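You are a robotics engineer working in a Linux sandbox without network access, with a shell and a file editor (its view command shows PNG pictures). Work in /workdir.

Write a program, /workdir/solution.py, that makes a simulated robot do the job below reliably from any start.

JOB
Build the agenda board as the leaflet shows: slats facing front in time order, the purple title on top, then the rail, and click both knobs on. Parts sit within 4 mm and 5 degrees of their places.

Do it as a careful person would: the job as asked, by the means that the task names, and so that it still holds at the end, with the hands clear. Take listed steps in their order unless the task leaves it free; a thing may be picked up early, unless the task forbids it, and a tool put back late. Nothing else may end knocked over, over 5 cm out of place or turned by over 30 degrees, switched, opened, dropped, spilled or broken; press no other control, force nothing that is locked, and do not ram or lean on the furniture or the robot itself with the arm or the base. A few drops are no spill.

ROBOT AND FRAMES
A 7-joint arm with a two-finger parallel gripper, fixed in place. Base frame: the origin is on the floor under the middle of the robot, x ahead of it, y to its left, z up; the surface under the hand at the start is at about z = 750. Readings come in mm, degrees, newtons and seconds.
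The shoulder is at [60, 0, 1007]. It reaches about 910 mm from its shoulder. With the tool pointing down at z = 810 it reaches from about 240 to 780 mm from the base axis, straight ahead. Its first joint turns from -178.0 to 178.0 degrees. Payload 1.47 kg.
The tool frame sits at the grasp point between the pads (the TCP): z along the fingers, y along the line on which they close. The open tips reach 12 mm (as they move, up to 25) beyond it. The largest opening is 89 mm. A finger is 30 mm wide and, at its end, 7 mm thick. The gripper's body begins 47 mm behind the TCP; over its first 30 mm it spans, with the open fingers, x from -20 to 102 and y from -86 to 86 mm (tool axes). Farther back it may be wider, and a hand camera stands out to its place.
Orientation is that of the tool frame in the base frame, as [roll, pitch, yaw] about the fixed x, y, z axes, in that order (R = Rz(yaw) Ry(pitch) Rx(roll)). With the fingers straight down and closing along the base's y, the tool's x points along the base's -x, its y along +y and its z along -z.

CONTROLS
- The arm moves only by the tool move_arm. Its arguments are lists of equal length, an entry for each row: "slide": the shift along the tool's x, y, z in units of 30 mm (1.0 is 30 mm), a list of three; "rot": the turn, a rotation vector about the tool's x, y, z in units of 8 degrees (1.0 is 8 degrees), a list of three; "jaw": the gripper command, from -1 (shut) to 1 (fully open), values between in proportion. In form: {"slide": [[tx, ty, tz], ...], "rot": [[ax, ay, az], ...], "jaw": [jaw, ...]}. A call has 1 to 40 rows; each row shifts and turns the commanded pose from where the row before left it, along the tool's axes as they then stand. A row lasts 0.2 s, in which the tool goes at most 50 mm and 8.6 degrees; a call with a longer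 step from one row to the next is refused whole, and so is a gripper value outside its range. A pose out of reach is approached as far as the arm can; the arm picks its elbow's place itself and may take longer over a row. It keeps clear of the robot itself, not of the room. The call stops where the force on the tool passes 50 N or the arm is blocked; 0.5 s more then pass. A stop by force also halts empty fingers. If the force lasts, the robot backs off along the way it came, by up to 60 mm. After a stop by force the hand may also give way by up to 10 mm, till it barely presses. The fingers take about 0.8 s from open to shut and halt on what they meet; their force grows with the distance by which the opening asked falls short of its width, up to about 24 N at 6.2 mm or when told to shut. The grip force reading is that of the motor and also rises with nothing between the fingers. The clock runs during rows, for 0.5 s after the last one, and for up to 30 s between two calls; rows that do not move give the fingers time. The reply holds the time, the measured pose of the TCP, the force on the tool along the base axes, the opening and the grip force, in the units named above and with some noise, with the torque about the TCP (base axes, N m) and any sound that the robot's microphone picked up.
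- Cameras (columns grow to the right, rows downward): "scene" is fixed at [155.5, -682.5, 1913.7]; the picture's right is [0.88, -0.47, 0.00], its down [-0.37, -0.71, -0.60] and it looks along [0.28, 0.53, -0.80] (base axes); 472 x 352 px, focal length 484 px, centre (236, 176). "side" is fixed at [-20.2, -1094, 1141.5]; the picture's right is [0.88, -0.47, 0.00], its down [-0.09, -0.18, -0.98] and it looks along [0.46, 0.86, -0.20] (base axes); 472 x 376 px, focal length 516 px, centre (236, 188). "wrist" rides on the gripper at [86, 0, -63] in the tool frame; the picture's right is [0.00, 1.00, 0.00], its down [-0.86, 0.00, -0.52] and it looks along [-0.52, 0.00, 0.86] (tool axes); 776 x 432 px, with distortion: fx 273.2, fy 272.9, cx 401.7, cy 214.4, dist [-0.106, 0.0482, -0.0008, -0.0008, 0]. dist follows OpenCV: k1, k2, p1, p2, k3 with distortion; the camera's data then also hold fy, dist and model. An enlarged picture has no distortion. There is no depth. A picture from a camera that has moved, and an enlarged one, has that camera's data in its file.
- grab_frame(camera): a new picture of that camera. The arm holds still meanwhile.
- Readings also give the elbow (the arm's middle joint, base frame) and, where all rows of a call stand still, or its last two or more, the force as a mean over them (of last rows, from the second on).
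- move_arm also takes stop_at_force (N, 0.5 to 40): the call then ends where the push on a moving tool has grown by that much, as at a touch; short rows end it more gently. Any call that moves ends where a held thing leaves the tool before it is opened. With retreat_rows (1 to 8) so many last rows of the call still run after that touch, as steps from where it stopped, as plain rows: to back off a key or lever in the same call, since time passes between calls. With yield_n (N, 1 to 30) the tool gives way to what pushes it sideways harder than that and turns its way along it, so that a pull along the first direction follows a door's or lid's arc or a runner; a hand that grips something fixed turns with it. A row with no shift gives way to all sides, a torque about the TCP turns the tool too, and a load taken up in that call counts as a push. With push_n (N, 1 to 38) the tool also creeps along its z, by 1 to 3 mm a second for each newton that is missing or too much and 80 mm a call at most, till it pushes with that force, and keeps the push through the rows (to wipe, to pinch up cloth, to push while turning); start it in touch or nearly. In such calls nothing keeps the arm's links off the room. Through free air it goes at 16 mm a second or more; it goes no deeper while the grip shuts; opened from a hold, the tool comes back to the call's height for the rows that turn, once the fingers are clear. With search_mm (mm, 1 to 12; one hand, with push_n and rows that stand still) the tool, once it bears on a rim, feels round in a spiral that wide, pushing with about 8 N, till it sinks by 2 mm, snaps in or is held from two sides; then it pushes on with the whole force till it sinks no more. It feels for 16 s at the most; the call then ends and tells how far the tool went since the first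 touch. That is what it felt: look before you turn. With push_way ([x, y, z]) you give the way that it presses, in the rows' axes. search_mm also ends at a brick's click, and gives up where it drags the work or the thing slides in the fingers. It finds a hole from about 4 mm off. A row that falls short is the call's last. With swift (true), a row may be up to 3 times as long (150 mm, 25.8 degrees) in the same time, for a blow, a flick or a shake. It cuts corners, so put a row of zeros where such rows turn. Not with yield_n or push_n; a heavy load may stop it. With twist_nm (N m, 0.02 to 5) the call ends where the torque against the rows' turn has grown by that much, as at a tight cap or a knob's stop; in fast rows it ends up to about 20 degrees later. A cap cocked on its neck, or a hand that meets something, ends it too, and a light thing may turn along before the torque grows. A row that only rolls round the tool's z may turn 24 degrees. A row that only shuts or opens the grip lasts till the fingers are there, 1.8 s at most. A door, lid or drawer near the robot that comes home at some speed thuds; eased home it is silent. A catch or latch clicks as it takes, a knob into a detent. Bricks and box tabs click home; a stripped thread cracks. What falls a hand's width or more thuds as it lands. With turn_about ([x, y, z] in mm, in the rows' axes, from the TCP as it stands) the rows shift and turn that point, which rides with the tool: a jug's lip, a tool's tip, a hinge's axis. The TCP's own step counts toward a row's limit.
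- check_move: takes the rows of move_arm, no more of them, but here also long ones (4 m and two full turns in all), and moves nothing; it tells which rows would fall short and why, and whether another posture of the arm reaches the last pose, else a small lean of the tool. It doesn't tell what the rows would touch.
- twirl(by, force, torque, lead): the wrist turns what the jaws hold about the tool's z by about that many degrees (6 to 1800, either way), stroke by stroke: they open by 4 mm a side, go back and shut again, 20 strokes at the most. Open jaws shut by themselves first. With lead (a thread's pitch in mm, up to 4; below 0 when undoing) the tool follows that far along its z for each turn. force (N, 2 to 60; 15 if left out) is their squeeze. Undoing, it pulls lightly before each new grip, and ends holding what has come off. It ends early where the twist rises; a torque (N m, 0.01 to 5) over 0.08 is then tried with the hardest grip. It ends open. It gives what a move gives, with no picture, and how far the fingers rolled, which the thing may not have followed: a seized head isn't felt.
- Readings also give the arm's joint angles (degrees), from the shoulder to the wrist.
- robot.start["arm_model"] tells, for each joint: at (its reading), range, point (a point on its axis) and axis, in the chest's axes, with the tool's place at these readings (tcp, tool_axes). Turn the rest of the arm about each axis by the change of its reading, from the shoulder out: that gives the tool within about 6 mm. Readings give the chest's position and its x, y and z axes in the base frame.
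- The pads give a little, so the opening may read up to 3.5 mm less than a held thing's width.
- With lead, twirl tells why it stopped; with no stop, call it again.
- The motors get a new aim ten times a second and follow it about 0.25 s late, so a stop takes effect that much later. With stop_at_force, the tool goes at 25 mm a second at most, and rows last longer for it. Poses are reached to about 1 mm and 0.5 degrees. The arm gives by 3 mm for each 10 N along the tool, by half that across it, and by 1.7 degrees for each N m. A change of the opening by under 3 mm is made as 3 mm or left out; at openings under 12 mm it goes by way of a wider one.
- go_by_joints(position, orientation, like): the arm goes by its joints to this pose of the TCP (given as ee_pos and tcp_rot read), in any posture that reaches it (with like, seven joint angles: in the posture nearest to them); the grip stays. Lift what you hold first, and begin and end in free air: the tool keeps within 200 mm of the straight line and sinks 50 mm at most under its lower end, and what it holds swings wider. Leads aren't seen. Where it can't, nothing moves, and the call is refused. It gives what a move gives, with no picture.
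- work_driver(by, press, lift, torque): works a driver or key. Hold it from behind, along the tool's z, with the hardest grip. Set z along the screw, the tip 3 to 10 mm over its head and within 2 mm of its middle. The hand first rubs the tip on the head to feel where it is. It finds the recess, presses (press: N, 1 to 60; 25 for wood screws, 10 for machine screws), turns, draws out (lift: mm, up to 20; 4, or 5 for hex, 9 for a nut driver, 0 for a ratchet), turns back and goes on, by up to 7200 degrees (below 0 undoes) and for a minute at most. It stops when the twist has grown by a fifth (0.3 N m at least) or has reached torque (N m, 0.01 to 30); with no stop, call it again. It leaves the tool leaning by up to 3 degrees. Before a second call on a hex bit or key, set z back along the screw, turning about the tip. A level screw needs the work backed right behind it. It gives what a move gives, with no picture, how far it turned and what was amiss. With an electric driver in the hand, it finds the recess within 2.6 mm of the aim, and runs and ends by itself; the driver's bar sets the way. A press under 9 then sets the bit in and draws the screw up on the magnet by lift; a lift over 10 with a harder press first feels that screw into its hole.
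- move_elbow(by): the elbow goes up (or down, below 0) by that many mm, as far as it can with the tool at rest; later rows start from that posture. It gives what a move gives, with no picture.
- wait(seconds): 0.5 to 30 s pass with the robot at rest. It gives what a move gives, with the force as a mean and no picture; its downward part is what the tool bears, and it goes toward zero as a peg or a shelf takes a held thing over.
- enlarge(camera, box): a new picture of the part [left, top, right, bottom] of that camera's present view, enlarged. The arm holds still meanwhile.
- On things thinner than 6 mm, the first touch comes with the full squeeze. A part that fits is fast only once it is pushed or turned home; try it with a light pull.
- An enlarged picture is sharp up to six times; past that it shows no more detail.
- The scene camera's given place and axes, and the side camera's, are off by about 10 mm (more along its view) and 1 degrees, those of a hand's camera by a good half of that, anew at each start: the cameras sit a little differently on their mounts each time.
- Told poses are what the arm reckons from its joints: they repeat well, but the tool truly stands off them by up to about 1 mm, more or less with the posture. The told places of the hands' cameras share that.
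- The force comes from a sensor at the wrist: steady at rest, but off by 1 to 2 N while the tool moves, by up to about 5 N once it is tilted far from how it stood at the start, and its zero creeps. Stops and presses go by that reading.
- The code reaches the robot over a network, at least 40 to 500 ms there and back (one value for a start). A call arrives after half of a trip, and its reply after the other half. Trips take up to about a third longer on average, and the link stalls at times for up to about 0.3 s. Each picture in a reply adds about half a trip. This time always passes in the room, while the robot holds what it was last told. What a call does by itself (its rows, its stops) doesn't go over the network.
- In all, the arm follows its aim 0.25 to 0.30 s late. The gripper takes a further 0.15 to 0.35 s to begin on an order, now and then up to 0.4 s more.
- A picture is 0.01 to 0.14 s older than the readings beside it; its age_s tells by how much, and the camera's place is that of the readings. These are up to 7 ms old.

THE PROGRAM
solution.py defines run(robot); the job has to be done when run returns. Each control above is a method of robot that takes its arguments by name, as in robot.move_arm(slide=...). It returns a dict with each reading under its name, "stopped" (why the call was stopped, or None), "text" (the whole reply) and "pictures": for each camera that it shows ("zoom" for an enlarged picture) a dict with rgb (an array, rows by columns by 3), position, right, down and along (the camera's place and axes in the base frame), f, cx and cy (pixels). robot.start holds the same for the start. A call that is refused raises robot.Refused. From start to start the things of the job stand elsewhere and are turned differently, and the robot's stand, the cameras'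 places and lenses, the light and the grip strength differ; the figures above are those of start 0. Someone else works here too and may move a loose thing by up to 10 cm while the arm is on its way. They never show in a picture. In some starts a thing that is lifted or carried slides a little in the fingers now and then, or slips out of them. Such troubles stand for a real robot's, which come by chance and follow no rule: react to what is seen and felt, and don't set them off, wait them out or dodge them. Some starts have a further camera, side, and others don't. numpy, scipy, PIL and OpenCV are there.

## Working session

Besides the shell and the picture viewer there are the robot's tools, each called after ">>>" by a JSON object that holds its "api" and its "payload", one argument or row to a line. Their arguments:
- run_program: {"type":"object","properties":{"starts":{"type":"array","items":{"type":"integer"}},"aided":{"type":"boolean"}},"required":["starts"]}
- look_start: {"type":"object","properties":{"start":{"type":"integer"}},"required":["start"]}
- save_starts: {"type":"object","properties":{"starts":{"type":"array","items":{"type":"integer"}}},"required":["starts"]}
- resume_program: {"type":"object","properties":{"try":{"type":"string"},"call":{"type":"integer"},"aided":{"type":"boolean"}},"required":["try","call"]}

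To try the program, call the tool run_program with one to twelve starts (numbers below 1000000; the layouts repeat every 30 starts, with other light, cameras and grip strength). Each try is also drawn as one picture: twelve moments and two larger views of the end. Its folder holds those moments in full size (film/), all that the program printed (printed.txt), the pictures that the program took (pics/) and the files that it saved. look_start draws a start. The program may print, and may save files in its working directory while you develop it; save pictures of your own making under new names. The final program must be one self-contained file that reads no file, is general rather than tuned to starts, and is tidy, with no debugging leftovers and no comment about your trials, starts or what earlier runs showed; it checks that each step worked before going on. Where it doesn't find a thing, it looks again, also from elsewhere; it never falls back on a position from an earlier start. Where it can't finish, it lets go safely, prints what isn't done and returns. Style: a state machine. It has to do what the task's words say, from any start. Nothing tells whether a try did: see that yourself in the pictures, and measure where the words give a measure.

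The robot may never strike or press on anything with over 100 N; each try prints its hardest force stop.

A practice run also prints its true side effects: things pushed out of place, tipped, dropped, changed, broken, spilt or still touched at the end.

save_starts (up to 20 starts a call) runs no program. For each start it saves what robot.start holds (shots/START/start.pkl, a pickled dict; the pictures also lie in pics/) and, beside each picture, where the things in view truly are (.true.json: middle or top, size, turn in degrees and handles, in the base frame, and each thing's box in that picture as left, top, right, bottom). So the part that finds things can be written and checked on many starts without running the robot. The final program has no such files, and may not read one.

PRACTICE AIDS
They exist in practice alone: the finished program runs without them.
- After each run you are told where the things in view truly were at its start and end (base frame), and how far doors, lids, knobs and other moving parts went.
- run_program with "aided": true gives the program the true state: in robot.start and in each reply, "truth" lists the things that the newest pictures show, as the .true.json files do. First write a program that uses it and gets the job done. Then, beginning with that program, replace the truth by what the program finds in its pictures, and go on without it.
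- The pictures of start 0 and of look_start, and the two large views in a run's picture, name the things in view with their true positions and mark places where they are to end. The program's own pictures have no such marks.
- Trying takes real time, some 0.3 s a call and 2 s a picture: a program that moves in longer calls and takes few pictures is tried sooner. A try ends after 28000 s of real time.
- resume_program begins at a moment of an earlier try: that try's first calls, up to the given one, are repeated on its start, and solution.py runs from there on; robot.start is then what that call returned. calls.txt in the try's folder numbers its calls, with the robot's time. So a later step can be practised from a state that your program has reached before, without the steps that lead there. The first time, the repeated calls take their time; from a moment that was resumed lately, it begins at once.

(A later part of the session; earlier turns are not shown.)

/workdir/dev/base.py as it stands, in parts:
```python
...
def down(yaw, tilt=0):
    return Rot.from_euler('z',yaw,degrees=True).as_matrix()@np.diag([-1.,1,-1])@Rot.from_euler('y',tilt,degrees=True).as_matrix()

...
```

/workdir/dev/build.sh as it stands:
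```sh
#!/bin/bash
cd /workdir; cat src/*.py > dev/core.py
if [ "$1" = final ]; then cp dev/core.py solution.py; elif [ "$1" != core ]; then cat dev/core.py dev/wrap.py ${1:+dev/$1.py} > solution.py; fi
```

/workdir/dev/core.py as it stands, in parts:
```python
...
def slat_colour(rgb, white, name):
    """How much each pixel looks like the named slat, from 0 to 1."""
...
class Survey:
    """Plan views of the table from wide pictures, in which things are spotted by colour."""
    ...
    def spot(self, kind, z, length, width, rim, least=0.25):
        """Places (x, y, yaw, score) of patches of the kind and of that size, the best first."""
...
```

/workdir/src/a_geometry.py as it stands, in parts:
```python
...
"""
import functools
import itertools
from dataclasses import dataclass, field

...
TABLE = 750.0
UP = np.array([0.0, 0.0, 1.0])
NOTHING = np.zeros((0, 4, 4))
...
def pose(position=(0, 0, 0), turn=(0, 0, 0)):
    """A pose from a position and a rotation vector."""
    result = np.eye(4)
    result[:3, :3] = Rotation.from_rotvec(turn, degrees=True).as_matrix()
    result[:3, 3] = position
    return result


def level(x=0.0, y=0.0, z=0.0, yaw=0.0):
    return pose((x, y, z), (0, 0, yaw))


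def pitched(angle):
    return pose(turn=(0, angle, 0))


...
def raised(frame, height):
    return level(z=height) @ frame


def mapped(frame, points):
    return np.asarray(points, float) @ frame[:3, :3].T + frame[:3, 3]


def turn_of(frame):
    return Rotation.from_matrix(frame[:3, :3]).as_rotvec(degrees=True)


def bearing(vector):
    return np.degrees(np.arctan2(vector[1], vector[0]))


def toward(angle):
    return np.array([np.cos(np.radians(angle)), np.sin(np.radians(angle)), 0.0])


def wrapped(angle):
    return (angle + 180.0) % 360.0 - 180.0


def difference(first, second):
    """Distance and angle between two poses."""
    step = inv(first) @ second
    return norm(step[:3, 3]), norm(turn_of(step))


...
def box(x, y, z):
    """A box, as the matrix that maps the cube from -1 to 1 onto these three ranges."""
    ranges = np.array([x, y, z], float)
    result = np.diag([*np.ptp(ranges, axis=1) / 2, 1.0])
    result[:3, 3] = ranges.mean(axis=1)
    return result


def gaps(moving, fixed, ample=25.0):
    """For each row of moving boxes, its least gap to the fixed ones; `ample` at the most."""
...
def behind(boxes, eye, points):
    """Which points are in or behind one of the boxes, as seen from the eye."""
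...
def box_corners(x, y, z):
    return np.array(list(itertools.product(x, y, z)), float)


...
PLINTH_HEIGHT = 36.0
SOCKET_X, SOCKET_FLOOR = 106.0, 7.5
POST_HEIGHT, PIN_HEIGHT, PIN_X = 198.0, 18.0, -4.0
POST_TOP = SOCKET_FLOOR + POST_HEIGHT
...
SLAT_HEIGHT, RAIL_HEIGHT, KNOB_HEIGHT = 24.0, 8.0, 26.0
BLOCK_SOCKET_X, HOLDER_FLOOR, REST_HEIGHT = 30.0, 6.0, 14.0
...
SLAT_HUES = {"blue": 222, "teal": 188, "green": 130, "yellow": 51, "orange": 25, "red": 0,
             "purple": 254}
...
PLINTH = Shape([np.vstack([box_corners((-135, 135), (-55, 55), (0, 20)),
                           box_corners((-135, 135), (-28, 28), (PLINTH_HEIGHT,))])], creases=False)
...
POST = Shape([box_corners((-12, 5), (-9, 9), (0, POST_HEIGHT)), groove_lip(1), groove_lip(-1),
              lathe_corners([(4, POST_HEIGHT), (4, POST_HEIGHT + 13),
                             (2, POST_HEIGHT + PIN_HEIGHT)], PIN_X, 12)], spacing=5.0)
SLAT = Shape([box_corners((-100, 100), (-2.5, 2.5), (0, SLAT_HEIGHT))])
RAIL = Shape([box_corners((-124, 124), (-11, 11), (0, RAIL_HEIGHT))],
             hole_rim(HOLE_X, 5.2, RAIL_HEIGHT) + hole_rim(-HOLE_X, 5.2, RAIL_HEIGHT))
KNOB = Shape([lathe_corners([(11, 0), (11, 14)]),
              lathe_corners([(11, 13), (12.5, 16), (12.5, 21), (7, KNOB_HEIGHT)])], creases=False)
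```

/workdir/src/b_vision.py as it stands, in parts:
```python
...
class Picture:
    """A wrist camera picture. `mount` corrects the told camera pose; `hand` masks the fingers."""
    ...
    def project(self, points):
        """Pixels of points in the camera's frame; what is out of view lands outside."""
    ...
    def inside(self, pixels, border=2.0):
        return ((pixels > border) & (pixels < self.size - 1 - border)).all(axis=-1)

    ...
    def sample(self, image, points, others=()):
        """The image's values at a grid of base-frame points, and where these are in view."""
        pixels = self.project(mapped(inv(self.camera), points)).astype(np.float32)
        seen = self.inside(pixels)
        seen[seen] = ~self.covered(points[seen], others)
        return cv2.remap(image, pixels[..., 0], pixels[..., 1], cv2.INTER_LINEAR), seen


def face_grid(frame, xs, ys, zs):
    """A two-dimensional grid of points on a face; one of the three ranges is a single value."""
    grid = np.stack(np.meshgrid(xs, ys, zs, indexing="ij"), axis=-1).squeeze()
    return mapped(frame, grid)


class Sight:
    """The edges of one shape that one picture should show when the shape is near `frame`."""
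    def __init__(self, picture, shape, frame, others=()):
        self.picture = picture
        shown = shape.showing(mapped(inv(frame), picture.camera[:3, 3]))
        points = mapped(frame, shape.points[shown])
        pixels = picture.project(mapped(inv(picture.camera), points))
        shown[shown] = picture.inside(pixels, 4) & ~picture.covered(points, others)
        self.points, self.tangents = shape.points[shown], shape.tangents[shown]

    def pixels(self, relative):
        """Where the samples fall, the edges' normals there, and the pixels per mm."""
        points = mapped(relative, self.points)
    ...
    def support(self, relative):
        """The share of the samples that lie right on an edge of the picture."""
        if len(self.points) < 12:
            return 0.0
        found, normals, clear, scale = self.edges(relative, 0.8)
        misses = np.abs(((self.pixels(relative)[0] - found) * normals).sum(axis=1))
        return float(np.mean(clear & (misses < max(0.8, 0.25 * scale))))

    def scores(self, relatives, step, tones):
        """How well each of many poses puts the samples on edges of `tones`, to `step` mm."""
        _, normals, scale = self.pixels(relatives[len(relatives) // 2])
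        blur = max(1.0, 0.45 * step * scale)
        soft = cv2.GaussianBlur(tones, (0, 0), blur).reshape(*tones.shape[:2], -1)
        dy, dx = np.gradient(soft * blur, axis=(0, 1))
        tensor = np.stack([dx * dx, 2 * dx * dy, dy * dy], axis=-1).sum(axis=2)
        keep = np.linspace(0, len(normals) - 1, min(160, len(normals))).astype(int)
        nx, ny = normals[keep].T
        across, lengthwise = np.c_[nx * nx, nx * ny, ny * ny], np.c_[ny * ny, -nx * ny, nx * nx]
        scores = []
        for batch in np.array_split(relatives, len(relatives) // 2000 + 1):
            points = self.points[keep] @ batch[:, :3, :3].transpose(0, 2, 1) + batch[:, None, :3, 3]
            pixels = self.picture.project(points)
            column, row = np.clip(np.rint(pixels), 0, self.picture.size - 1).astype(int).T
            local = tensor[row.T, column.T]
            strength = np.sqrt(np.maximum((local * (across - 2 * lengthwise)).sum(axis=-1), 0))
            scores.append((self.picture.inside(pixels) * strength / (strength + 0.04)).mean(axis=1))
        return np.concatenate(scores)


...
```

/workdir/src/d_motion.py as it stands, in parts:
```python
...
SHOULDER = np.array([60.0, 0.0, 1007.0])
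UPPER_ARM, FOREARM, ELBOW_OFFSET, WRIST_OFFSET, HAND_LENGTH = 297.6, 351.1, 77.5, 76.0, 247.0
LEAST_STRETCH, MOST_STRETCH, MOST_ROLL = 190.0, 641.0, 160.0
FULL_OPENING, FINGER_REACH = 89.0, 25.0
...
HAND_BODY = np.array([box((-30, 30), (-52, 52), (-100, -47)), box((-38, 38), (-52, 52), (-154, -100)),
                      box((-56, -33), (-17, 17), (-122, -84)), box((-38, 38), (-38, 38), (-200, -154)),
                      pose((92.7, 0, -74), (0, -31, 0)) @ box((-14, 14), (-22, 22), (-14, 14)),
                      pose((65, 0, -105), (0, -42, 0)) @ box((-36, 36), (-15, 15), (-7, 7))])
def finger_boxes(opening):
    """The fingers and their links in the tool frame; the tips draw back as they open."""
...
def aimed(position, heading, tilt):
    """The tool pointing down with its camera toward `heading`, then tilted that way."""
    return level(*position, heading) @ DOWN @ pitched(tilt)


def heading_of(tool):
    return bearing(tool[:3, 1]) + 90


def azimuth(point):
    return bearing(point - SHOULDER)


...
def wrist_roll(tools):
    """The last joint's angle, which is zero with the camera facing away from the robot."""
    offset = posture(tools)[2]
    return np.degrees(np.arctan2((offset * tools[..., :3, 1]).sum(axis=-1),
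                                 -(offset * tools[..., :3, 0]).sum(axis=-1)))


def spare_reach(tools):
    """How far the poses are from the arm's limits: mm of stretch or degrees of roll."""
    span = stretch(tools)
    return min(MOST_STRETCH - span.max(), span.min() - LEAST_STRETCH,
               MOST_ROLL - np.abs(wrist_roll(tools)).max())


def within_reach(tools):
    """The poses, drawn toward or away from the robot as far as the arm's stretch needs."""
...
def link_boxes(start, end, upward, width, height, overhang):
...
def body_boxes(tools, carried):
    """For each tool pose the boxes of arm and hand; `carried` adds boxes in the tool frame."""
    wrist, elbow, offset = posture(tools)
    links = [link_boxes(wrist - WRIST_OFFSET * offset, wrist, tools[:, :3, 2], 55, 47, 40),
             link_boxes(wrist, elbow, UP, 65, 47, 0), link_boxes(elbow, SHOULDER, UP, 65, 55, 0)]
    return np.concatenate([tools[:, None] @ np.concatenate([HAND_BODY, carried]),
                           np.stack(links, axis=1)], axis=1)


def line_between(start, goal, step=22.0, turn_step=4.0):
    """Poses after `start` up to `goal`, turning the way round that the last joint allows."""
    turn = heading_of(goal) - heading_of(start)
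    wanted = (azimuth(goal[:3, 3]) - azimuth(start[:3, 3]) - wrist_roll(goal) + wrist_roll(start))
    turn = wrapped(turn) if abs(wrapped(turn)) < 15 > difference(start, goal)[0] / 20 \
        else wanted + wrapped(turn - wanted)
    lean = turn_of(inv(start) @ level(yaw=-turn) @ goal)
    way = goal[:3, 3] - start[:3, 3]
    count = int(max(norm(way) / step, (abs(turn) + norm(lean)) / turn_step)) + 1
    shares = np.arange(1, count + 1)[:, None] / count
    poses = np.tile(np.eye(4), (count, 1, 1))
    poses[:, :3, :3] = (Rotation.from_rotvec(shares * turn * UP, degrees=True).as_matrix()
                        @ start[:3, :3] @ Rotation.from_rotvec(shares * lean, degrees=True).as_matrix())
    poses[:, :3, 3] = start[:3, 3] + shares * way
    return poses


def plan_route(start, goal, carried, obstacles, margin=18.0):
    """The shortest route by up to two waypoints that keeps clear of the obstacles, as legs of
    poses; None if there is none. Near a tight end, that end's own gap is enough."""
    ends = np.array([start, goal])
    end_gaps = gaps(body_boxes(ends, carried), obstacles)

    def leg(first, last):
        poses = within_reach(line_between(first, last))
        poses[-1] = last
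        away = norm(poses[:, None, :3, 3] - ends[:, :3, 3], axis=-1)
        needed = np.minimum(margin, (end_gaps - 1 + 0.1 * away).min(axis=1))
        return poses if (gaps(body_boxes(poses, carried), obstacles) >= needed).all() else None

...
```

```bash
cd /workdir; python3 - <<'E'
s=open('src/d_motion.py').read()
a=s.index("def line_between"); b=s.index("def plan_route")
s=s[:a]+'''def line_between(start, goal, step, turn_step, unwind=False):
    """Poses after `start` up to `goal`. With `unwind` the tool turns about the vertical the
    way round that keeps the last joint off its stop, else the short way."""
    turn = 0.0
    if unwind:
        wanted = azimuth(goal[:3, 3]) - azimuth(start[:3, 3]) - wrist_roll(goal) + wrist_roll(start)
        turn = wanted + wrapped(heading_of(goal) - heading_of(start) - wanted)
    lean = turn_of(inv(start) @ level(yaw=-turn) @ goal)
    way = goal[:3, 3] - start[:3, 3]
    count = int(max(norm(way) / step, (abs(turn) + norm(lean)) / turn_step)) + 1
    shares = np.arange(1, count + 1)[:, None] / count
    poses = np.tile(np.eye(4), (count, 1, 1))
    poses[:, :3, :3] = (Rotation.from_rotvec(shares * turn * UP, degrees=True).as_matrix()
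                        @ start[:3, :3] @ Rotation.from_rotvec(shares * lean, degrees=True).as_matrix())
    poses[:, :3, 3] = start[:3, 3] + shares * way
    return poses


'''+s[b:]
s=s.replace("within_reach(line_between(first, last))","within_reach(line_between(first, last, 20.0, 4.0, unwind=True))")
s=s.replace("190.0, 641.0, 160.0","190.0, 641.0, 163.0").replace("link_boxes(wrist, elbow, UP, 65, 47, 0)","link_boxes(wrist, elbow, UP, 65, 52, 0)")
open('src/d_motion.py','w').write(s)

s=open('src/b_vision.py').read()
s=s.replace('''        self.points, self.tangents = shape.points[shown], shape.tangents[shown]
''','''        self.points, self.tangents = shape.points[shown], shape.tangents[shown]
        ways = np.abs(self.tangents).argmax(axis=1)
        self.weights = 1 / np.sqrt(np.bincount(ways, minlength=3)[ways] + 4)
''')
s=s.replace('''        return float(np.mean(clear & (misses < max(0.8, 0.25 * scale))))''','''        return np.average(clear & (misses < max(0.8, 0.25 * scale)), weights=self.weights)''')
s=s.replace('''            scores.append((self.picture.inside(pixels) * strength / (strength + 0.04)).mean(axis=1))''','''            scores.append(np.average(self.picture.inside(pixels) * strength / (strength + 0.04),
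                                     axis=1, weights=self.weights[keep]))''')
open('src/b_vision.py','w').write(s)
E
cat > src/e_arm.py <<'E'


# ----------------------------------------------------------------------------------- arm

class Trouble(Exception):
    """A step did not work."""


class Arm:
    """The robot's controls in terms of poses: `tool` is where the tool is, `aim` where it was sent."""

    def __init__(self, robot):
        self.robot = robot
        self.sounds = ""
        self._note(robot.start)
        self.aim, self.opening = self.tool, FULL_OPENING
        self.mount = np.eye(4)
        self.wide_angle = Picture(robot.start["pictures"]["wrist"], self.mount)
        self.lens = inv(self.tool) @ self.wide_angle.told

    def _note(self, reply):
        self.tool = pose(reply["ee_pos"])
        self.tool[:3, :3] = Rotation.from_euler("xyz", reply["tcp_rot"], degrees=True).as_matrix()
        self.width, self.joints = reply["width"], reply["joint angles"]
        self.force = np.array(reply["contact_force"])
        self.sounds += str(reply.get("heard", ""))

    def follow(self, poses, **options):
        """Sends the tool through the poses, one a row; false if it was stopped on the way."""
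        for first in range(0, len(poses), 40):
            rows = np.array(poses[first:first + 40])
            steps = inv(np.array([self.aim, *rows[:-1]])) @ rows
            reply = self.robot.move_arm(slide=(steps[:, :3, 3] / 30).tolist(),
                                        rot=[(turn_of(step) / 8).tolist() for step in steps],
                                        jaw=[2 * self.opening / FULL_OPENING - 1] * len(rows), **options)
            self._note(reply)
            self.aim = self.tool if reply["stopped"] else rows[-1]
            if reply["stopped"]:
                return False
        return True

    def slide(self, *goals, step=40.0, **options):
        """Goes in straight lines through the goals, `step` mm a row."""
        return self.follow([row for start, goal in zip([self.aim, *goals], goals)
                            for row in line_between(start, goal, step, min(8.0, step))], **options)

    def settle(self, goal, focus=(0, 0, 0)):
        """Corrects until the tool's point `focus` stands where `goal` puts it."""
        for _ in range(4):
            error = inv(self.tool) @ goal
            if norm(mapped(error, focus) - focus) < 0.45 and norm(turn_of(error)) < 0.35:
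                break
            self.aim = self.tool
            self.slide(goal, goal)

    def travel(self, goal, obstacles, load=NOTHING):
        """Goes to the goal on a free route, with the boxes `load` in the hand."""
        legs = plan_route(self.aim, goal, np.concatenate([finger_boxes(self.width), load]), obstacles)
        if legs is None:
            raise Trouble("there is no free route")
        for poses in legs:
            if not self.slide(*poses[::-2][::-1], step=48.0):
                raise Trouble("the arm was stopped on its way")
        if abs(self.joints[2]) > 25:
            self._note(self.robot.move_elbow(by=200))
        if difference(self.tool, goal)[0] > 8:
            self.aim = self.tool
            raise Trouble("the arm fell short")

    def unfold(self, goal):
        """Rises and goes by the joints to the goal, so that the elbow is up."""
        self.slide(within_reach(raised(self.aim, max(0.0, goal[2, 3] - self.aim[2, 3]))))
        self._note(self.robot.go_by_joints(
            position=goal[:3, 3].tolist(),
            orientation=Rotation.from_matrix(goal[:3, :3]).as_euler("xyz", degrees=True).tolist(),
            like=[azimuth(goal[:3, 3]), -20, 0, 110, 0, 60, float(wrist_roll(goal))]))
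        self.aim = self.tool

    def set_opening(self, opening):
        if opening != self.opening:
            self.opening = opening
            self.follow([self.aim])

    def _picture(self, data):
        picture = Picture(data, self.mount)
        self.tool = picture.told @ inv(self.lens)
        picture.hand = list(self.tool @ np.concatenate([finger_boxes(self.width), HAND_BODY[:1]]))
        return picture

    def wide_picture(self):
        return self._picture(self.robot.grab_frame(camera="wrist")["pictures"]["wrist"])

    def close_picture(self, points, margin):
        """An enlarged picture of the points, as far as they are in view, and `margin` mm around."""
        around = (points[:, None] + margin * np.vstack([np.eye(3), -np.eye(3)])).reshape(-1, 3)
        pixels = self.wide_angle.project(mapped(inv(self.tool @ self.lens @ self.mount), around))
        size = self.wide_angle.size
        low, high = np.clip(pixels.min(axis=0), 0, size), np.clip(pixels.max(axis=0), 0, size)
        half = np.maximum(high - low, size / 6) / 2
        middle = np.clip((low + high) / 2, half, size - half)
        corners = np.rint([*middle - half, *middle + half]).astype(int).tolist()
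        return self._picture(self.robot.enlarge(camera="wrist", box=corners)["pictures"]["zoom"])

    def overlook(self, eye, target, turn=0.0):
        """The tool pose that puts the camera at `eye`, or as near as it gets, looking at `target`;
        `turn` is the camera's heading relative to the way from the robot."""
        heading = azimuth(eye) + turn
        ahead = np.degrees(np.arctan2((target - eye) @ toward(heading), eye[2] - target[2]))
        tool = aimed((0, 0, 0), heading, np.clip(ahead + 18, 0, 45))
        tool[:3, 3] = eye - mapped(tool, self.lens[:3, 3])
        return within_reach(tool)
E
cat > src/f_grasps.py <<'E'


# -------------------------------------------------------------------------------- grasps

@dataclass(eq=False)
class Grasp:
    frame: np.ndarray       # the tool's pose in the part's frame
    width: float            # the part's width between the fingers
    opening: float          # the opening with which the fingers come and go
    hover: float            # the rise of the tool at which the fingers are clear of the part
    cost: float


def grasp(shape, heading, tilt, offset, lowest, width, opening, cost):
    """A grasp `offset` mm toward the camera, with the fingers' lowest corner at height `lowest`."""
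    depth = FINGER_REACH * np.cos(np.radians(tilt)) + 15 * abs(np.sin(np.radians(tilt)))
    frame = aimed(offset * toward(heading) + (lowest + depth) * UP, heading, tilt)
    return Grasp(frame, width, opening, shape.high[2] - lowest + 9, cost)


@dataclass(eq=False)
class Kind:
    shape: Shape
    grasps: list
    symmetries: tuple       # the turns about the vertical under which the part stays the same
    lift: float             # the rise that takes it clear of where it lay
    peek: tuple             # the shift, toward the camera and across, that bares its place


POSTS = Kind(POST, [grasp(POST, heading, tilt, 0, POST_HEIGHT - 38, width, width + 16, cost)
                    for heading, width in ((0, 18), (90, 24), (180, 18), (270, 24))
                    for tilt, cost in ((0, 0.5), (10, 0), (20, 0), (28, 0.5), (35, 1.5))],
             (0,), 39, (-40, 0))
SLATS = Kind(SLAT, [grasp(SLAT, heading, tilt, offset, 5, 5, 18, cost) for heading in (0, 180)
                    for tilt, offset, cost in ((20, 8, 0), (25, 18, 1), (16, 2, 1.5))],
             (0,), 34, (0, 0))
RAILS = Kind(RAIL, [grasp(RAIL, 0, tilt, offset, -6, 22, 40, cost)
                    for tilt, offset, cost in ((20, 30, 0), (30, 30, 1), (10, 42, 2))],
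             (0, 180), 32, (0, 28))
KNOBS = Kind(KNOB, [grasp(KNOB, 0, tilt, 0, 3.5, 25, 42, cost)
                    for tilt, cost in ((10, 0.5), (20, 0), (30, 1), (38, 3))],
             tuple(range(0, 360, 15)), 45, (-28, 0))
KINDS = {"post": POSTS, "rail": RAILS, "knob": KNOBS, **dict.fromkeys(SLAT_HUES, SLATS)}


@dataclass(eq=False)
class Move:
    """One part's way from where it is to a place, in one grasp."""
    grasp: Grasp
    source: np.ndarray
    place: np.ndarray
    rise: float             # the height above the place from which the part is put in
    cost: float
    final: bool = True      # false where the part is only set down to be grasped anew


def strain(tools, opening, obstacles):
    """A cost for tool poses near the arm's limits or near obstacles; infinite if impossible."""
    spare = spare_reach(tools)
    if spare < 0:
        return np.inf
    gap = gaps(body_boxes(tools, finger_boxes(opening)), obstacles).min()
    return 30 / (spare + 6) + 8 / gap if gap > 2.5 else np.inf


def plan_move(kind, source, place, rise, obstacles, grasps=None):
    """The easiest move of a part from `source` to `place`, or None."""
    def easiest(frame, grip, heights):
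        frames = [frame @ level(yaw=turn) for turn in kind.symmetries]
        costs = [strain(np.array([raised(frame, height) for height in heights]) @ grip.frame,
                        grip.opening, obstacles) for frame in frames]
        return frames[np.argmin(costs)], min(costs)

    moves = []
    for grip in grasps or kind.grasps:
        start, first = easiest(source, grip, (0, max(kind.lift, grip.hover)))
        end, second = easiest(place, grip, np.linspace(0, max(rise, grip.hover), 5))
        moves.append(Move(grip, start, end, rise, grip.cost + first + second))
    return min((move for move in moves if move.cost < np.inf), key=lambda move: move.cost, default=None)
E
cat > src/g_builder.py <<'E'


# ------------------------------------------------------------------------------- builder

class State(enum.Enum):
    SURVEY = enum.auto()
    STUDY = enum.auto()
    FIND = enum.auto()
    PLAN = enum.auto()
    PICK = enum.auto()
    CARRY = enum.auto()
    INSERT = enum.auto()
    CHECK = enum.auto()
    RECOVER = enum.auto()
    FINISH = enum.auto()
    DONE = enum.auto()


@dataclass(eq=False)
class Step:
    name: str
    seat: np.ndarray        # where the part belongs, in the plinth's frame
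    done: bool = False
    failures: int = 0


TABLE_BOX = box((0, 1400), (-1000, 1000), (TABLE - 100, TABLE))
LOW_THINGS = raised(TABLE_BOX, 30)
EYE_HEIGHT = 1135.0
SURVEY_EYES = [((470, -210), (470, 290)), ((560, -330), (400, 30), (560, 400)),
               ((620, -100), (380, -300), (620, 220), (330, 420))]
POST_SEATS = [level(SOCKET_X, 0, SOCKET_FLOOR, 180), level(-SOCKET_X, 0, SOCKET_FLOOR, 0)]


class Builder:
    """The state machine. Each state is a method that returns the next state."""

    def __init__(self, robot):
        self.arm = Arm(robot)
        self.steps = []
        self.surveys = 0
        self.plan_view = self.white = self.plinth = None
        self.fixtures = NOTHING
        self.leads = {name: [] for name in KINDS}      # rough poses from the survey
        self.loose = {name: [] for name in KINDS}      # exact poses of parts yet to be used
        self.move = self.held = None

    def run(self):
        state = State.SURVEY
        while state is not State.DONE:
            try:
                state = getattr(self, state.name.lower())()
            except Trouble as trouble:
                print(f"{state.name}: {trouble}")
                state = State.RECOVER

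    # What is known

    @property
    def step(self):
        return next((step for step in self.steps if not step.done), None)

    @property
    def kind(self):
        return KINDS[self.step.name]

    def needed(self, name):
        return sum(step.name == name and not step.done for step in self.steps)

    def things(self, besides=None):
        """The boxes of all that is known to stand on the table, but the part at `besides`."""
        standing = [(step.name, self.plinth @ step.seat) for step in self.steps if step.done]
        for name, found in self.loose.items():
            count = self.needed(name) - (self.held is not None and name == self.step.name)
            standing += [(name, at) for at in [*found, *self.leads[name]][:count]]
        boxes = [at @ KINDS[name].shape.boxes for name, at in standing
                 if besides is None or norm((at - besides)[:3, 3]) > 6]
        if self.plinth is not None:
            boxes.append(self.plinth @ PLINTH.boxes)
        return np.concatenate([self.fixtures, *boxes])

    def travel(self, goal):
        load = NOTHING if self.held is None else self.held @ self.kind.shape.boxes
        self.arm.travel(goal, np.concatenate([[LOW_THINGS], self.things()]), load)

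    # Looking

    def colour_of(self, name):
        """For a slat, the function that makes it stand out in a picture."""
        return (lambda picture: slat_colour(picture.rgb, self.white, name)) if name in SLAT_HUES else None

    def look_at(self, shape, at, margin, eye):
        self.arm.set_opening(FULL_OPENING)
        self.travel(self.arm.overlook(eye, mapped(at, shape.middle)))
        return self.arm.close_picture(mapped(at, shape.corners), margin)

    def free_eye(self, shape, at, way, distance):
        """A camera place with a free view of the shape, if possible toward `way` from it."""
        points, middle = mapped(at, shape.points[::5]), mapped(at, shape.middle)
        eyes = [middle + distance * toward(way + turn) + (EYE_HEIGHT - middle[2]) * UP
                for turn in (0, 35, -35, 70, -70, 110, -110)]
        others = self.things(besides=at)
        hidden = [behind(others, eye, points).mean() + 0.04 * k for k, eye in enumerate(eyes)]
        return eyes[np.argmin(hidden)]

    def measure(self, picture, name, guess, span, turns=(0,)):
        """The exact pose of an upright part near `guess`, or None if the picture doesn't show it."""
        shape, others = KINDS[name].shape, self.things(besides=guess)
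        spin = 0 if shape is KNOB else 1
        at, support = max((locate([picture], shape, guess @ level(yaw=turn),
                                  (span, span, 0, 0, 0, spin * 0.6 * span),
                                  (span, span, 0.7, 0.2, 0.2, spin * span), others,
                                  tones=self.colour_of(name)) for turn in turns),
                          key=lambda result: result[1])
        return at if support > 0.55 else None

    def examine(self, name, guess):
        """Looks closely at a lead; the exact pose of the part there, or None."""
        shape = KINDS[name].shape
        way = azimuth(guess[:3, 3]) + 180
        if shape is SLAT:
            guess = guess @ level(yaw=180 * (guess[:3, 1] @ toward(way) > 0))
            way = bearing(-guess[:3, 1])
        picture = self.look_at(shape, guess, 25, self.free_eye(shape, guess, way, 120 if shape is SLAT else 70))
        return self.measure(picture, name, guess, 14, (0, 180) if shape is POST else (0,))

    def gauge(self, picture, span):
        """Measures how the part sits in the hand; it can slide and tip between the pads."""
        tool = self.arm.tool
        pivot = aimed(tool[:3, 3], heading_of(tool), 0)
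        at, support = locate([picture], self.kind.shape, tool @ self.held,
                             (span, 0, span, 0, 0.6 * span, 0), (3, 0.5, 3, 0.3, 3, 0.4),
                             pivot=pivot, tones=self.colour_of(self.step.name))
        return inv(tool) @ at, support

    # The states

    def survey(self):
        """Takes wide pictures of the whole table and spots what lies there."""
        pictures = []
        self.arm.set_opening(FULL_OPENING)
        for x, y in SURVEY_EYES[self.surveys % len(SURVEY_EYES)]:
            view = self.arm.overlook(np.array([x, y, 1260.0]), np.array([x + 110.0, y, TABLE]))
            if self.surveys or pictures:
                self.travel(view)
            else:
                self.arm.unfold(view)
            pictures.append(self.arm.wide_picture())
        self.surveys += 1
        self.plan_view = Survey(pictures, white=self.white)
        self.white = self.plan_view.white
        if self.plinth is None:
            return State.STUDY
        self.spot_parts()
        return State.FIND

    def spot_parts(self):
        def spotted(z, *patch):
            return [level(x, y, TABLE + z, yaw) for x, y, yaw, _ in self.plan_view.spot(*patch)
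                    if (np.abs(mapped(inv(self.plinth), (x, y, 0))[:2]) > PLINTH.high[:2]).any()]

        blocks = spotted(0, "wood", TABLE + 30, 110, 60, 12)
        self.fixtures = np.array([block @ box((-60, 60), (-35, 35), (0, 36)) for block in blocks[:1]]).reshape(-1, 4, 4)
        self.loose = {name: [] for name in KINDS}
        for name in filter(self.needed, KINDS):
            if name == "post":
                self.leads[name] = [block @ level(yaw=turn) @ level(-BLOCK_SOCKET_X, 0, HOLDER_FLOOR)
                                    for block in blocks for turn in (0, 180)]
            elif name == "rail":
                self.leads[name] = spotted(REST_HEIGHT, "metal", TABLE + 22, 248, 22, 10)
            elif name == "knob":
                self.leads[name] = spotted(0, "black", TABLE + 15, 24, 24, 16)
            else:
                self.leads[name] = spotted(HOLDER_FLOOR, name, TABLE + 22, 200, 12, 10)

    def study(self):
        """Looks at the plinth from all sides: its pose, its front, and the camera's mount."""
        for x, y, yaw, _ in self.plan_view.spot("dark", TABLE + 22, 270, 110, 14):
            guess, pictures, sightings = level(x, y, TABLE, yaw), [], []
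            for side, turn in (((0, -190), 40), ((150, 0), -100), ((0, 190), -40), ((-150, 0), 100)):
                self.travel(self.arm.overlook(mapped(guess, (*side, EYE_HEIGHT + 10 - TABLE)),
                                              guess[:3, 3], turn))
                pictures.append(self.arm.close_picture(mapped(guess, PLINTH.corners), 35))
                at, support = locate(pictures[-1:], PLINTH, guess, (28, 28, 0, 0, 0, 7), (20, 20, 6, 1, 1, 6))
                sightings.append([*at[:2, 3], yaw + turn_of(inv(guess) @ at)[2]])
                if support < 0.45:
                    break
            else:
                x, y, yaw = np.mean(sightings, axis=0)
                mount, plinth, support = calibrate(pictures, level(x, y, TABLE, yaw), ())
                if support > 0.6:
                    break
        else:
            raise Trouble("the plinth was not found")
        self.arm.mount = mount
        for picture in self.plan_view.pictures:
            picture.camera = picture.told @ mount
        lettering = [print_contrast(picture, plinth @ level(yaw=turn), 80, 55, (4, 16))
                     for picture, turn in ((pictures[0], 0), (pictures[2], 180))]
        self.plinth = plinth @ level(yaw=180 * np.argmax(lettering))
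        seats = sorted(POST_SEATS, key=lambda seat: -norm((self.plinth @ seat)[:2, 3] - SHOULDER[:2]))
        self.steps = [*[Step("post", seat) for seat in seats],
                      *[Step(name, level(z=PLINTH_HEIGHT + k * SLAT_HEIGHT)) for k, name in enumerate(SLAT_HUES)],
                      Step("rail", level(z=POST_TOP)),
                      *[Step("knob", seat @ level(PIN_X, 0, POST_HEIGHT + RAIL_HEIGHT)) for seat in seats]]
        self.spot_parts()
        return State.FIND

    def find(self):
        """Measures the next part; of the posts both, since either may go first."""
        if self.step is None:
            return State.FINISH
        name = self.step.name
        wanted = self.needed(name) if name == "post" else 1
        while len(self.loose[name]) < wanted and self.leads[name]:
            at = self.examine(name, self.leads[name][0])
            self.leads[name].pop(0)
            if at is not None:
                self.loose[name].append(at)
        if not self.loose[name]:
            raise Trouble(f"the {name} was not found")
        return State.PLAN

    def plan(self):
        """Chooses the part and the grasp."""
        place = self.plinth @ self.step.seat
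        rise = (PLINTH_HEIGHT if self.kind is POSTS else POST_TOP + PIN_HEIGHT) + 9 - self.step.seat[2, 3]
        moves = [plan_move(self.kind, at, place, rise, np.concatenate([[TABLE_BOX], self.things(besides=at)]))
                 for at in self.loose[self.step.name]]
        self.move = min(filter(None, moves), key=lambda move: move.cost, default=None)
        if self.move is None:
            raise Trouble(f"the {self.step.name} is out of reach")
        return State.PICK

    def pick(self):
        """Makes sure from close by that the part is still there, grips it and lifts it."""
        arm, name, grip, shape = self.arm, self.step.name, self.move.grasp, self.kind.shape
        arm.set_opening(grip.opening)
        self.travel(raised(self.move.source @ grip.frame, grip.hover + 15) if False else
                    raised(self.move.source @ grip.frame, max(grip.hover, self.kind.lift)))
        source = self.measure(arm.close_picture(self.in_front(self.move.source), 10), name, self.move.source, 4)
        if source is None:
            raise Trouble(f"the {name} is no longer there")
        goal = level(*source[:3, 3], bearing(source[:3, 0])) @ grip.frame
        arm.settle(raised(goal, grip.hover))
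        if not arm.slide(goal, step=5, stop_at_force=4):
            raise Trouble(f"the fingers touched something beside the {name}")
        arm.settle(goal)
        arm.set_opening(0)
        if not grip.width - 3.5 < arm.width < grip.width + 1.5:
            raise Trouble(f"the fingers missed the {name}")
        self.loose[name] = [at for at in self.loose[name] if norm((at - source)[:3, 3]) > 12]
        error = inv(arm.tool) @ source @ grip.frame
        self.held = pose(error[:3, 3] * (1, 0, 1), turn_of(error) * (0, 1, 0)) @ inv(grip.frame)
        self.gauge(arm.close_picture(self.in_front(arm.tool @ self.held), 6), 0)
        if not arm.slide(raised(arm.aim, self.kind.lift), step=5, stop_at_force=12):
            raise Trouble(f"the {name} did not come free")
        return State.CARRY

    def in_front(self, at):
        """Points on the part at that pose, as far as it lies on the camera's side of the fingers."""
        points = mapped(at, self.kind.shape.points)
        return points[(points - self.arm.tool[:3, 3]) @ toward(heading_of(self.arm.tool)) > -14]

    def carry(self):
        """Takes the part to just above its place, a little aside so that the place shows."""
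        goal = raised(self.move.place, self.move.rise) @ inv(self.held)
        heading = heading_of(goal)
        forward, sideways = self.kind.peek
        sideways *= np.sign(toward(heading + 90) @ (SHOULDER - goal[:3, 3]))
        self.travel(pose(forward * toward(heading) + sideways * toward(heading + 90)) @ goal)
        return State.INSERT

    def align(self):
        """Measures the held part and its place in one picture; returns the place."""
        arm, place = self.arm, self.move.place
        if self.kind is POSTS:
            anchor, shape, points = self.plinth, PLINTH, mapped(place, box_corners((-45, 45), (-55, 55), (0, 28)))
        else:
            ahead = mapped(place, (0, 0, 0)) + 20 * toward(heading_of(arm.tool))
            anchor = min((self.plinth @ seat for seat in POST_SEATS), key=lambda at: norm(at[:2, 3] - ahead[:2]))
            shape, points = POST, mapped(anchor, box_corners((-12, 12), (-9, 9), (POST_HEIGHT, POST_HEIGHT + PIN_HEIGHT)))
        picture = arm.close_picture(np.vstack([points, self.in_front(arm.tool @ self.held)]), 8)
        held, support = self.gauge(picture, 5)
        if support < 0.5:
            raise Trouble(f"the {self.step.name} doesn't show in the hand")
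        self.held = held
        others = [*arm.tool @ held @ self.kind.shape.boxes, *(self.things(besides=anchor) if shape is POST else ())]
        pivot = level(*points.mean(axis=0))
        at, support = locate([picture], shape, anchor, (5, 5, 0, 0, 0, 0), (4, 4, 0.7, 0.1, 0.1, 0.5), others, pivot)
        if support < 0.4:
            raise Trouble("the board doesn't show")
        return pose(mapped(at @ inv(anchor), pivot[:3, 3]) - pivot[:3, 3]) @ place

    def insert(self):
        """Puts the part into its place, lets go and draws back."""
        arm, place = self.arm, self.align()
        if self.kind is SLATS:
            self.thread_slat(place)
        else:
            above = raised(place, self.move.rise - 5) @ inv(self.held)
            arm.slide(raised(above, 5), above)
            arm.settle(above, self.held[:3, 3])
        self.lower(place)
        if self.kind is KNOBS:
            self.click(place)
        arm.set_opening(self.move.grasp.opening)
        self.held = None
        self.step.done = True
        arm.slide(raised(arm.aim, max(self.move.grasp.hover, self.move.rise)), step=20)
        return State.CHECK

    def thread_slat(self, place):
        """Dips the end below the camera into its groove, then the other end."""
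        arm = self.arm
        side = np.sign(place[:3, 0] @ toward(heading_of(arm.tool)))
        corner = level(side * SLAT.high[0])
        mouth = raised(place, POST_TOP + TABLE - place[2, 3]) @ corner

        def tipped(forward, height, pitch):
            return mouth @ level(side * forward, 0, height) @ pitched(side * pitch) @ inv(self.held @ corner)

        arm.slide(tipped(-2.5, 4, 4))
        arm.settle(tipped(-2.5, 4, 4), (self.held @ corner)[:3, 3])
        if not arm.slide(tipped(-2.5, -7, 4), tipped(1, -8, 4), tipped(1, -9, 0), tipped(0, -12, 0), step=1.5, stop_at_force=3):
            raise Trouble("the slat did not enter the grooves")

    def lower(self, place):
        """Lowers the part until it rests, and makes sure that it is all the way down."""
        arm, seated = self.arm, place @ inv(self.held)
        drop = arm.tool[2, 3] - seated[2, 3]
        if drop < 6 or arm.slide(raised(arm.aim, 5 - drop), step=4, stop_at_force=5):
            arm.slide(raised(arm.aim, seated[2, 3] - arm.tool[2, 3] - 4), step=1, stop_at_force=2.5)
        if arm.tool[2, 3] - seated[2, 3] > 3:
            raise Trouble(f"the {self.step.name} stopped short of its place")

    def click(self, place):
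        arm = self.arm
        arm.sounds, rest = "", arm.aim
        arm.slide(raised(rest, -22), step=2, stop_at_force=21)
        arm.slide(rest, step=4)
        if "snap" not in arm.sounds:
            raise Trouble("the knob did not click")

    def check(self):
        """Looks at the board from the front: the part that was put in has to sit in its place."""
        step = [step for step in self.steps if step.done][-1]
        shape, place = KINDS[step.name].shape, self.plinth @ step.seat
        picture = self.look_at(shape, place, 15, self.free_eye(shape, place, bearing(-self.plinth[:3, 1]), 110))
        at = self.measure(picture, step.name, place, 4)
        if at is None or difference(at, place)[0] > 4:
            print("CHECK failed", step.name)
        return State.FIND

    def recover(self):
        return State.FINISH

    def finish(self):
        print("Not done:", [step.name for step in self.steps if not step.done])
        return State.DONE


def run(robot):
    Builder(robot).run()
E
cat >> src/b_vision.py <<'E'


def print_contrast(picture, frame, half_length, half_depth, heights):
    """How strongly the front face of the thing at `frame` is lettered."""
    grid = face_grid(frame, np.arange(-half_length, half_length, 0.4), [-half_depth], np.arange(*heights, 0.4))
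    tones, seen = picture.sample(picture.tones, grid)
    ripple = norm(tones - cv2.blur(tones, (1, 25)), axis=-1)
    return np.percentile(ripple[seen], 90) if seen.any() else 0.0
E
sed -i 's/^import functools/import enum\nimport functools/; s/from dataclasses import dataclass, field/from dataclasses import dataclass/' src/a_geometry.py
cat > dev/wrap.py <<'E'


# ======================= dev instrumentation =======================
import pickle as _pk, time as _time, traceback as _tb
np.set_printoptions(precision=2, suppress=True, linewidth=200)
_LOG = open('log.txt', 'w', buffering=1)
_N = dict(call=0, loc=0, pic=0, t=0.0, t0=_time.time())
def log(*a): print(*a, file=_LOG)
def _fmt(T): return f'{T[:3,3]} r{Rotation.from_matrix(T[:3,:3]).as_euler("xyz",degrees=True)}'
_SH = {id(v): k for k, v in globals().items() if isinstance(v, Shape)}
def overlay(pic, shape, frames, others=()):
    im = pic.rgb[:, :, ::-1].copy()
    for fr, col in frames:
        s = Sight(pic, shape, fr, others)
        for u, v in pic.project(mapped(inv(pic.camera) @ fr, s.points)) if len(s.points) else ():
            cv2.circle(im, (int(u * 16), int(v * 16)), 14, col, -1, cv2.LINE_AA, 4)
    return im
def _dump(pic):
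    d = dict(pic.__dict__); d.pop('tones'); d['rgb'] = cv2.imencode('.png', pic.rgb)[1]; return d
_locate = locate
def locate(pictures, shape, guess, span, sigma, others=(), pivot=None, tones=None):
    t = _time.time(); at, sup = _locate(pictures, shape, guess, span, sigma, others, pivot, tones)
    _N['loc'] += 1; n = f"L{_N['loc']:03d}_{_SH.get(id(shape))}"
    P = pivot if pivot is not None else level(*mapped(guess, shape.middle)); d = inv(P) @ at @ inv(guess) @ P
    log(f'  {n} sup {sup:.2f} d {d[:3,3]} r {turn_of(d)} at {_fmt(at)} {_time.time()-t:.1f}s')
    cv2.imwrite(n + '.jpg', overlay(pictures[0], shape, [(guess, (0, 0, 255)), (at, (0, 255, 0))], others))
    _pk.dump(dict(pics=[_dump(p) for p in pictures], shape=_SH.get(id(shape)), guess=guess, span=span, sigma=sigma, others=others, pivot=pivot,
                  tones=tones is not None, name=_B.step.name if _B.step else None, white=_B.white, at=at, sup=sup), open(n + '.pkl', 'wb'))
    return at, sup
_calibrate = calibrate
def calibrate(*a):
    r = _calibrate(*a); log('  calib', r[0][:3, 3], turn_of(r[0]), _fmt(r[1]), round(r[2], 2)); return r
_pc = print_contrast
def print_contrast(*a):
    r = _pc(*a); log('  print', round(float(r), 3)); return r
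_spot = Survey.spot
def _spot2(self, *a, **k):
    t = _time.time(); r = _spot(self, *a, **k); log('  spot', a[0], ' '.join(f'({x:.0f},{y:.0f},{w:.0f};{s:.2f})' for x, y, w, s in r), f'{_time.time()-t:.1f}s'); return r
Survey.spot = _spot2
_route = plan_route
def plan_route(*a, **k):
    t = _time.time(); r = _route(*a, **k)
    log('  route', None if r is None else [l[-1][:3, 3].round() for l in r], f'{_time.time()-t:.1f}s'); return r
class _Proxy:
    def __init__(s, r): s._r = r; s.start = r.start; s.Refused = r.Refused
    def __getattr__(s, n):
        f = getattr(s._r, n)
        def g(**k):
            r = f(**k); _N['call'] += 1
            if 'ee_pos' in r:
                _N['t'] = r['time']
                log(f"   #{_N['call']} {r['time']} {n[:4]}{len(k.get('slide',()))} {k.get('stop_at_force','')} {r['ee_pos']} {r['tcp_rot']} F{r['contact_force']} w{r['width']} j3,7 {r['joint angles'][2]},{r['joint angles'][6]} {r.get('heard','')} {(r['stopped'] or '')[:110]}")
            else:
                p = list(r['pictures'].values())[0]; log(f"   #{_N['call']} {n} {k.get('box','')} {p['rgb'].shape} f{p['f']}")
            for t in (r.get('truth') or ()) if _N.get('truth', 1) else ():
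                key = (t['name'], tuple(t['centre']), t['yaw'], t['tilt'])
                if key not in _SEEN: _SEEN.add(key); log('     truth', *key)
            return r
        return g
_SEEN = set()
for _s in State:
    if hasattr(Builder, _s.name.lower()):
        def _w(f, nm):
            def g(self):
                log(f"== {nm} {self.step.name if self.step else ''} call {_N['call']} real {_time.time()-_N['t0']:.0f}")
                try: r = f(self)
                except Trouble as e: log('!! TROUBLE', nm, e); raise
                if nm == 'SURVEY': _pk.dump([_dump(p) for p in self.plan_view.pictures], open(f'survey{self.surveys}.pkl', 'wb'))
                if nm == 'STUDY': _pk.dump((self.arm.mount, self.plinth, self.white), open('study.pkl', 'wb'))
                if nm == 'PLAN' and self.move: log('  grasp', _fmt(self.move.grasp.frame), 'cost', round(self.move.cost, 1), 'final', self.move.final)
                return r
            return g
        setattr(Builder, _s.name.lower(), _w(getattr(Builder, _s.name.lower()), _s.name))
def run(robot):
    global _B
    _B = Builder(_Proxy(robot))
    try: _B.run()
    except Exception: log(_tb.format_exc()); print(_tb.format_exc()[-600:])
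    log('END real', round(_time.time() - _N['t0']), 'sim', _N['t'])
E
dev/build.sh; python3 -c "import solution"; rm -f log.txt
```

```text
(no output)
```

>>> {"api": "run_program", "payload": {
  "starts": [0],
  "aided": true
}}

```text
start 0: the program ran to its end; ended at 102 s after 43 calls; force stops 0; side effects: ag post0 is still touched; picture: runs/009_start0/film.png
truly, at the start (base frame, mm): agenda plinth middle [499.0, 106.0, 768.0], turned 172.0 degrees; grooved post middle [617.0, -56.0, 864.0], turned -113.0 degrees; grooved post middle [593.0, -112.0, 864.0], turned 67.0 degrees; blue slat middle [540.0, 317.0, 768.0], turned -81.0 degrees; teal slat middle [641.0, 332.0, 768.0], turned -81.0 degrees; green slat middle [473.0, 307.0, 768.0], turned -81.0 degrees; yellow slat middle [574.0, 322.0, 768.0], turned -81.0 degrees; orange slat middle [439.0, 302.0, 768.0], turned -81.0 degrees; red slat middle [607.0, 327.0, 768.0], turned -81.0 degrees; purple slat middle [506.0, 312.0, 768.0], turned -81.0 degrees; top rail middle [523.0, -277.0, 768.0], turned -62.0 degrees; black knob middle [746.0, -294.0, 763.0], turned 177.0 degrees; black knob middle [702.0, -355.0, 763.0], turned -126.0 degrees; slat rack middle [540.0, 317.0, 757.0], turned -81.0 degrees
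truly, at the end (base frame, mm): agenda plinth middle [499.0, 106.0, 768.0], turned 172.0 degrees; grooved post middle [599.0, 92.0, 894.0], turned 173.0 degrees; grooved post middle [593.0, -112.0, 864.0], turned 67.0 degrees; blue slat middle [540.0, 317.0, 768.0], turned -81.0 degrees; teal slat middle [641.0, 332.0, 768.0], turned -81.0 degrees; green slat middle [473.0, 307.0, 768.0], turned -81.0 degrees; yellow slat middle [574.0, 322.0, 768.0], turned -81.0 degrees; orange slat middle [439.0, 302.0, 768.0], turned -81.0 degrees; red slat middle [607.0, 327.0, 768.0], turned -81.0 degrees; purple slat middle [506.0, 312.0, 768.0], turned -81.0 degrees; top rail middle [523.0, -277.0, 768.0], turned -62.0 degrees; black knob middle [746.0, -294.0, 763.0], turned 177.0 degrees; black knob middle [702.0, -355.0, 763.0], turned -126.0 degrees; post block middle [605.0, -84.0, 768.0], turned -113.0 degrees; agenda board leaflet middle [883.0, 170.0, 883.0], turned -86.0 degrees; slat rack middle [540.0, 317.0, 757.0], turned -81.0 degrees
INSERT: the post stopped short of its place
Not done: ['post', 'post', 'blue', 'teal', 'green', 'yellow', 'orange', 'red', 'purple', 'rail', 'knob', 'knob']
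```

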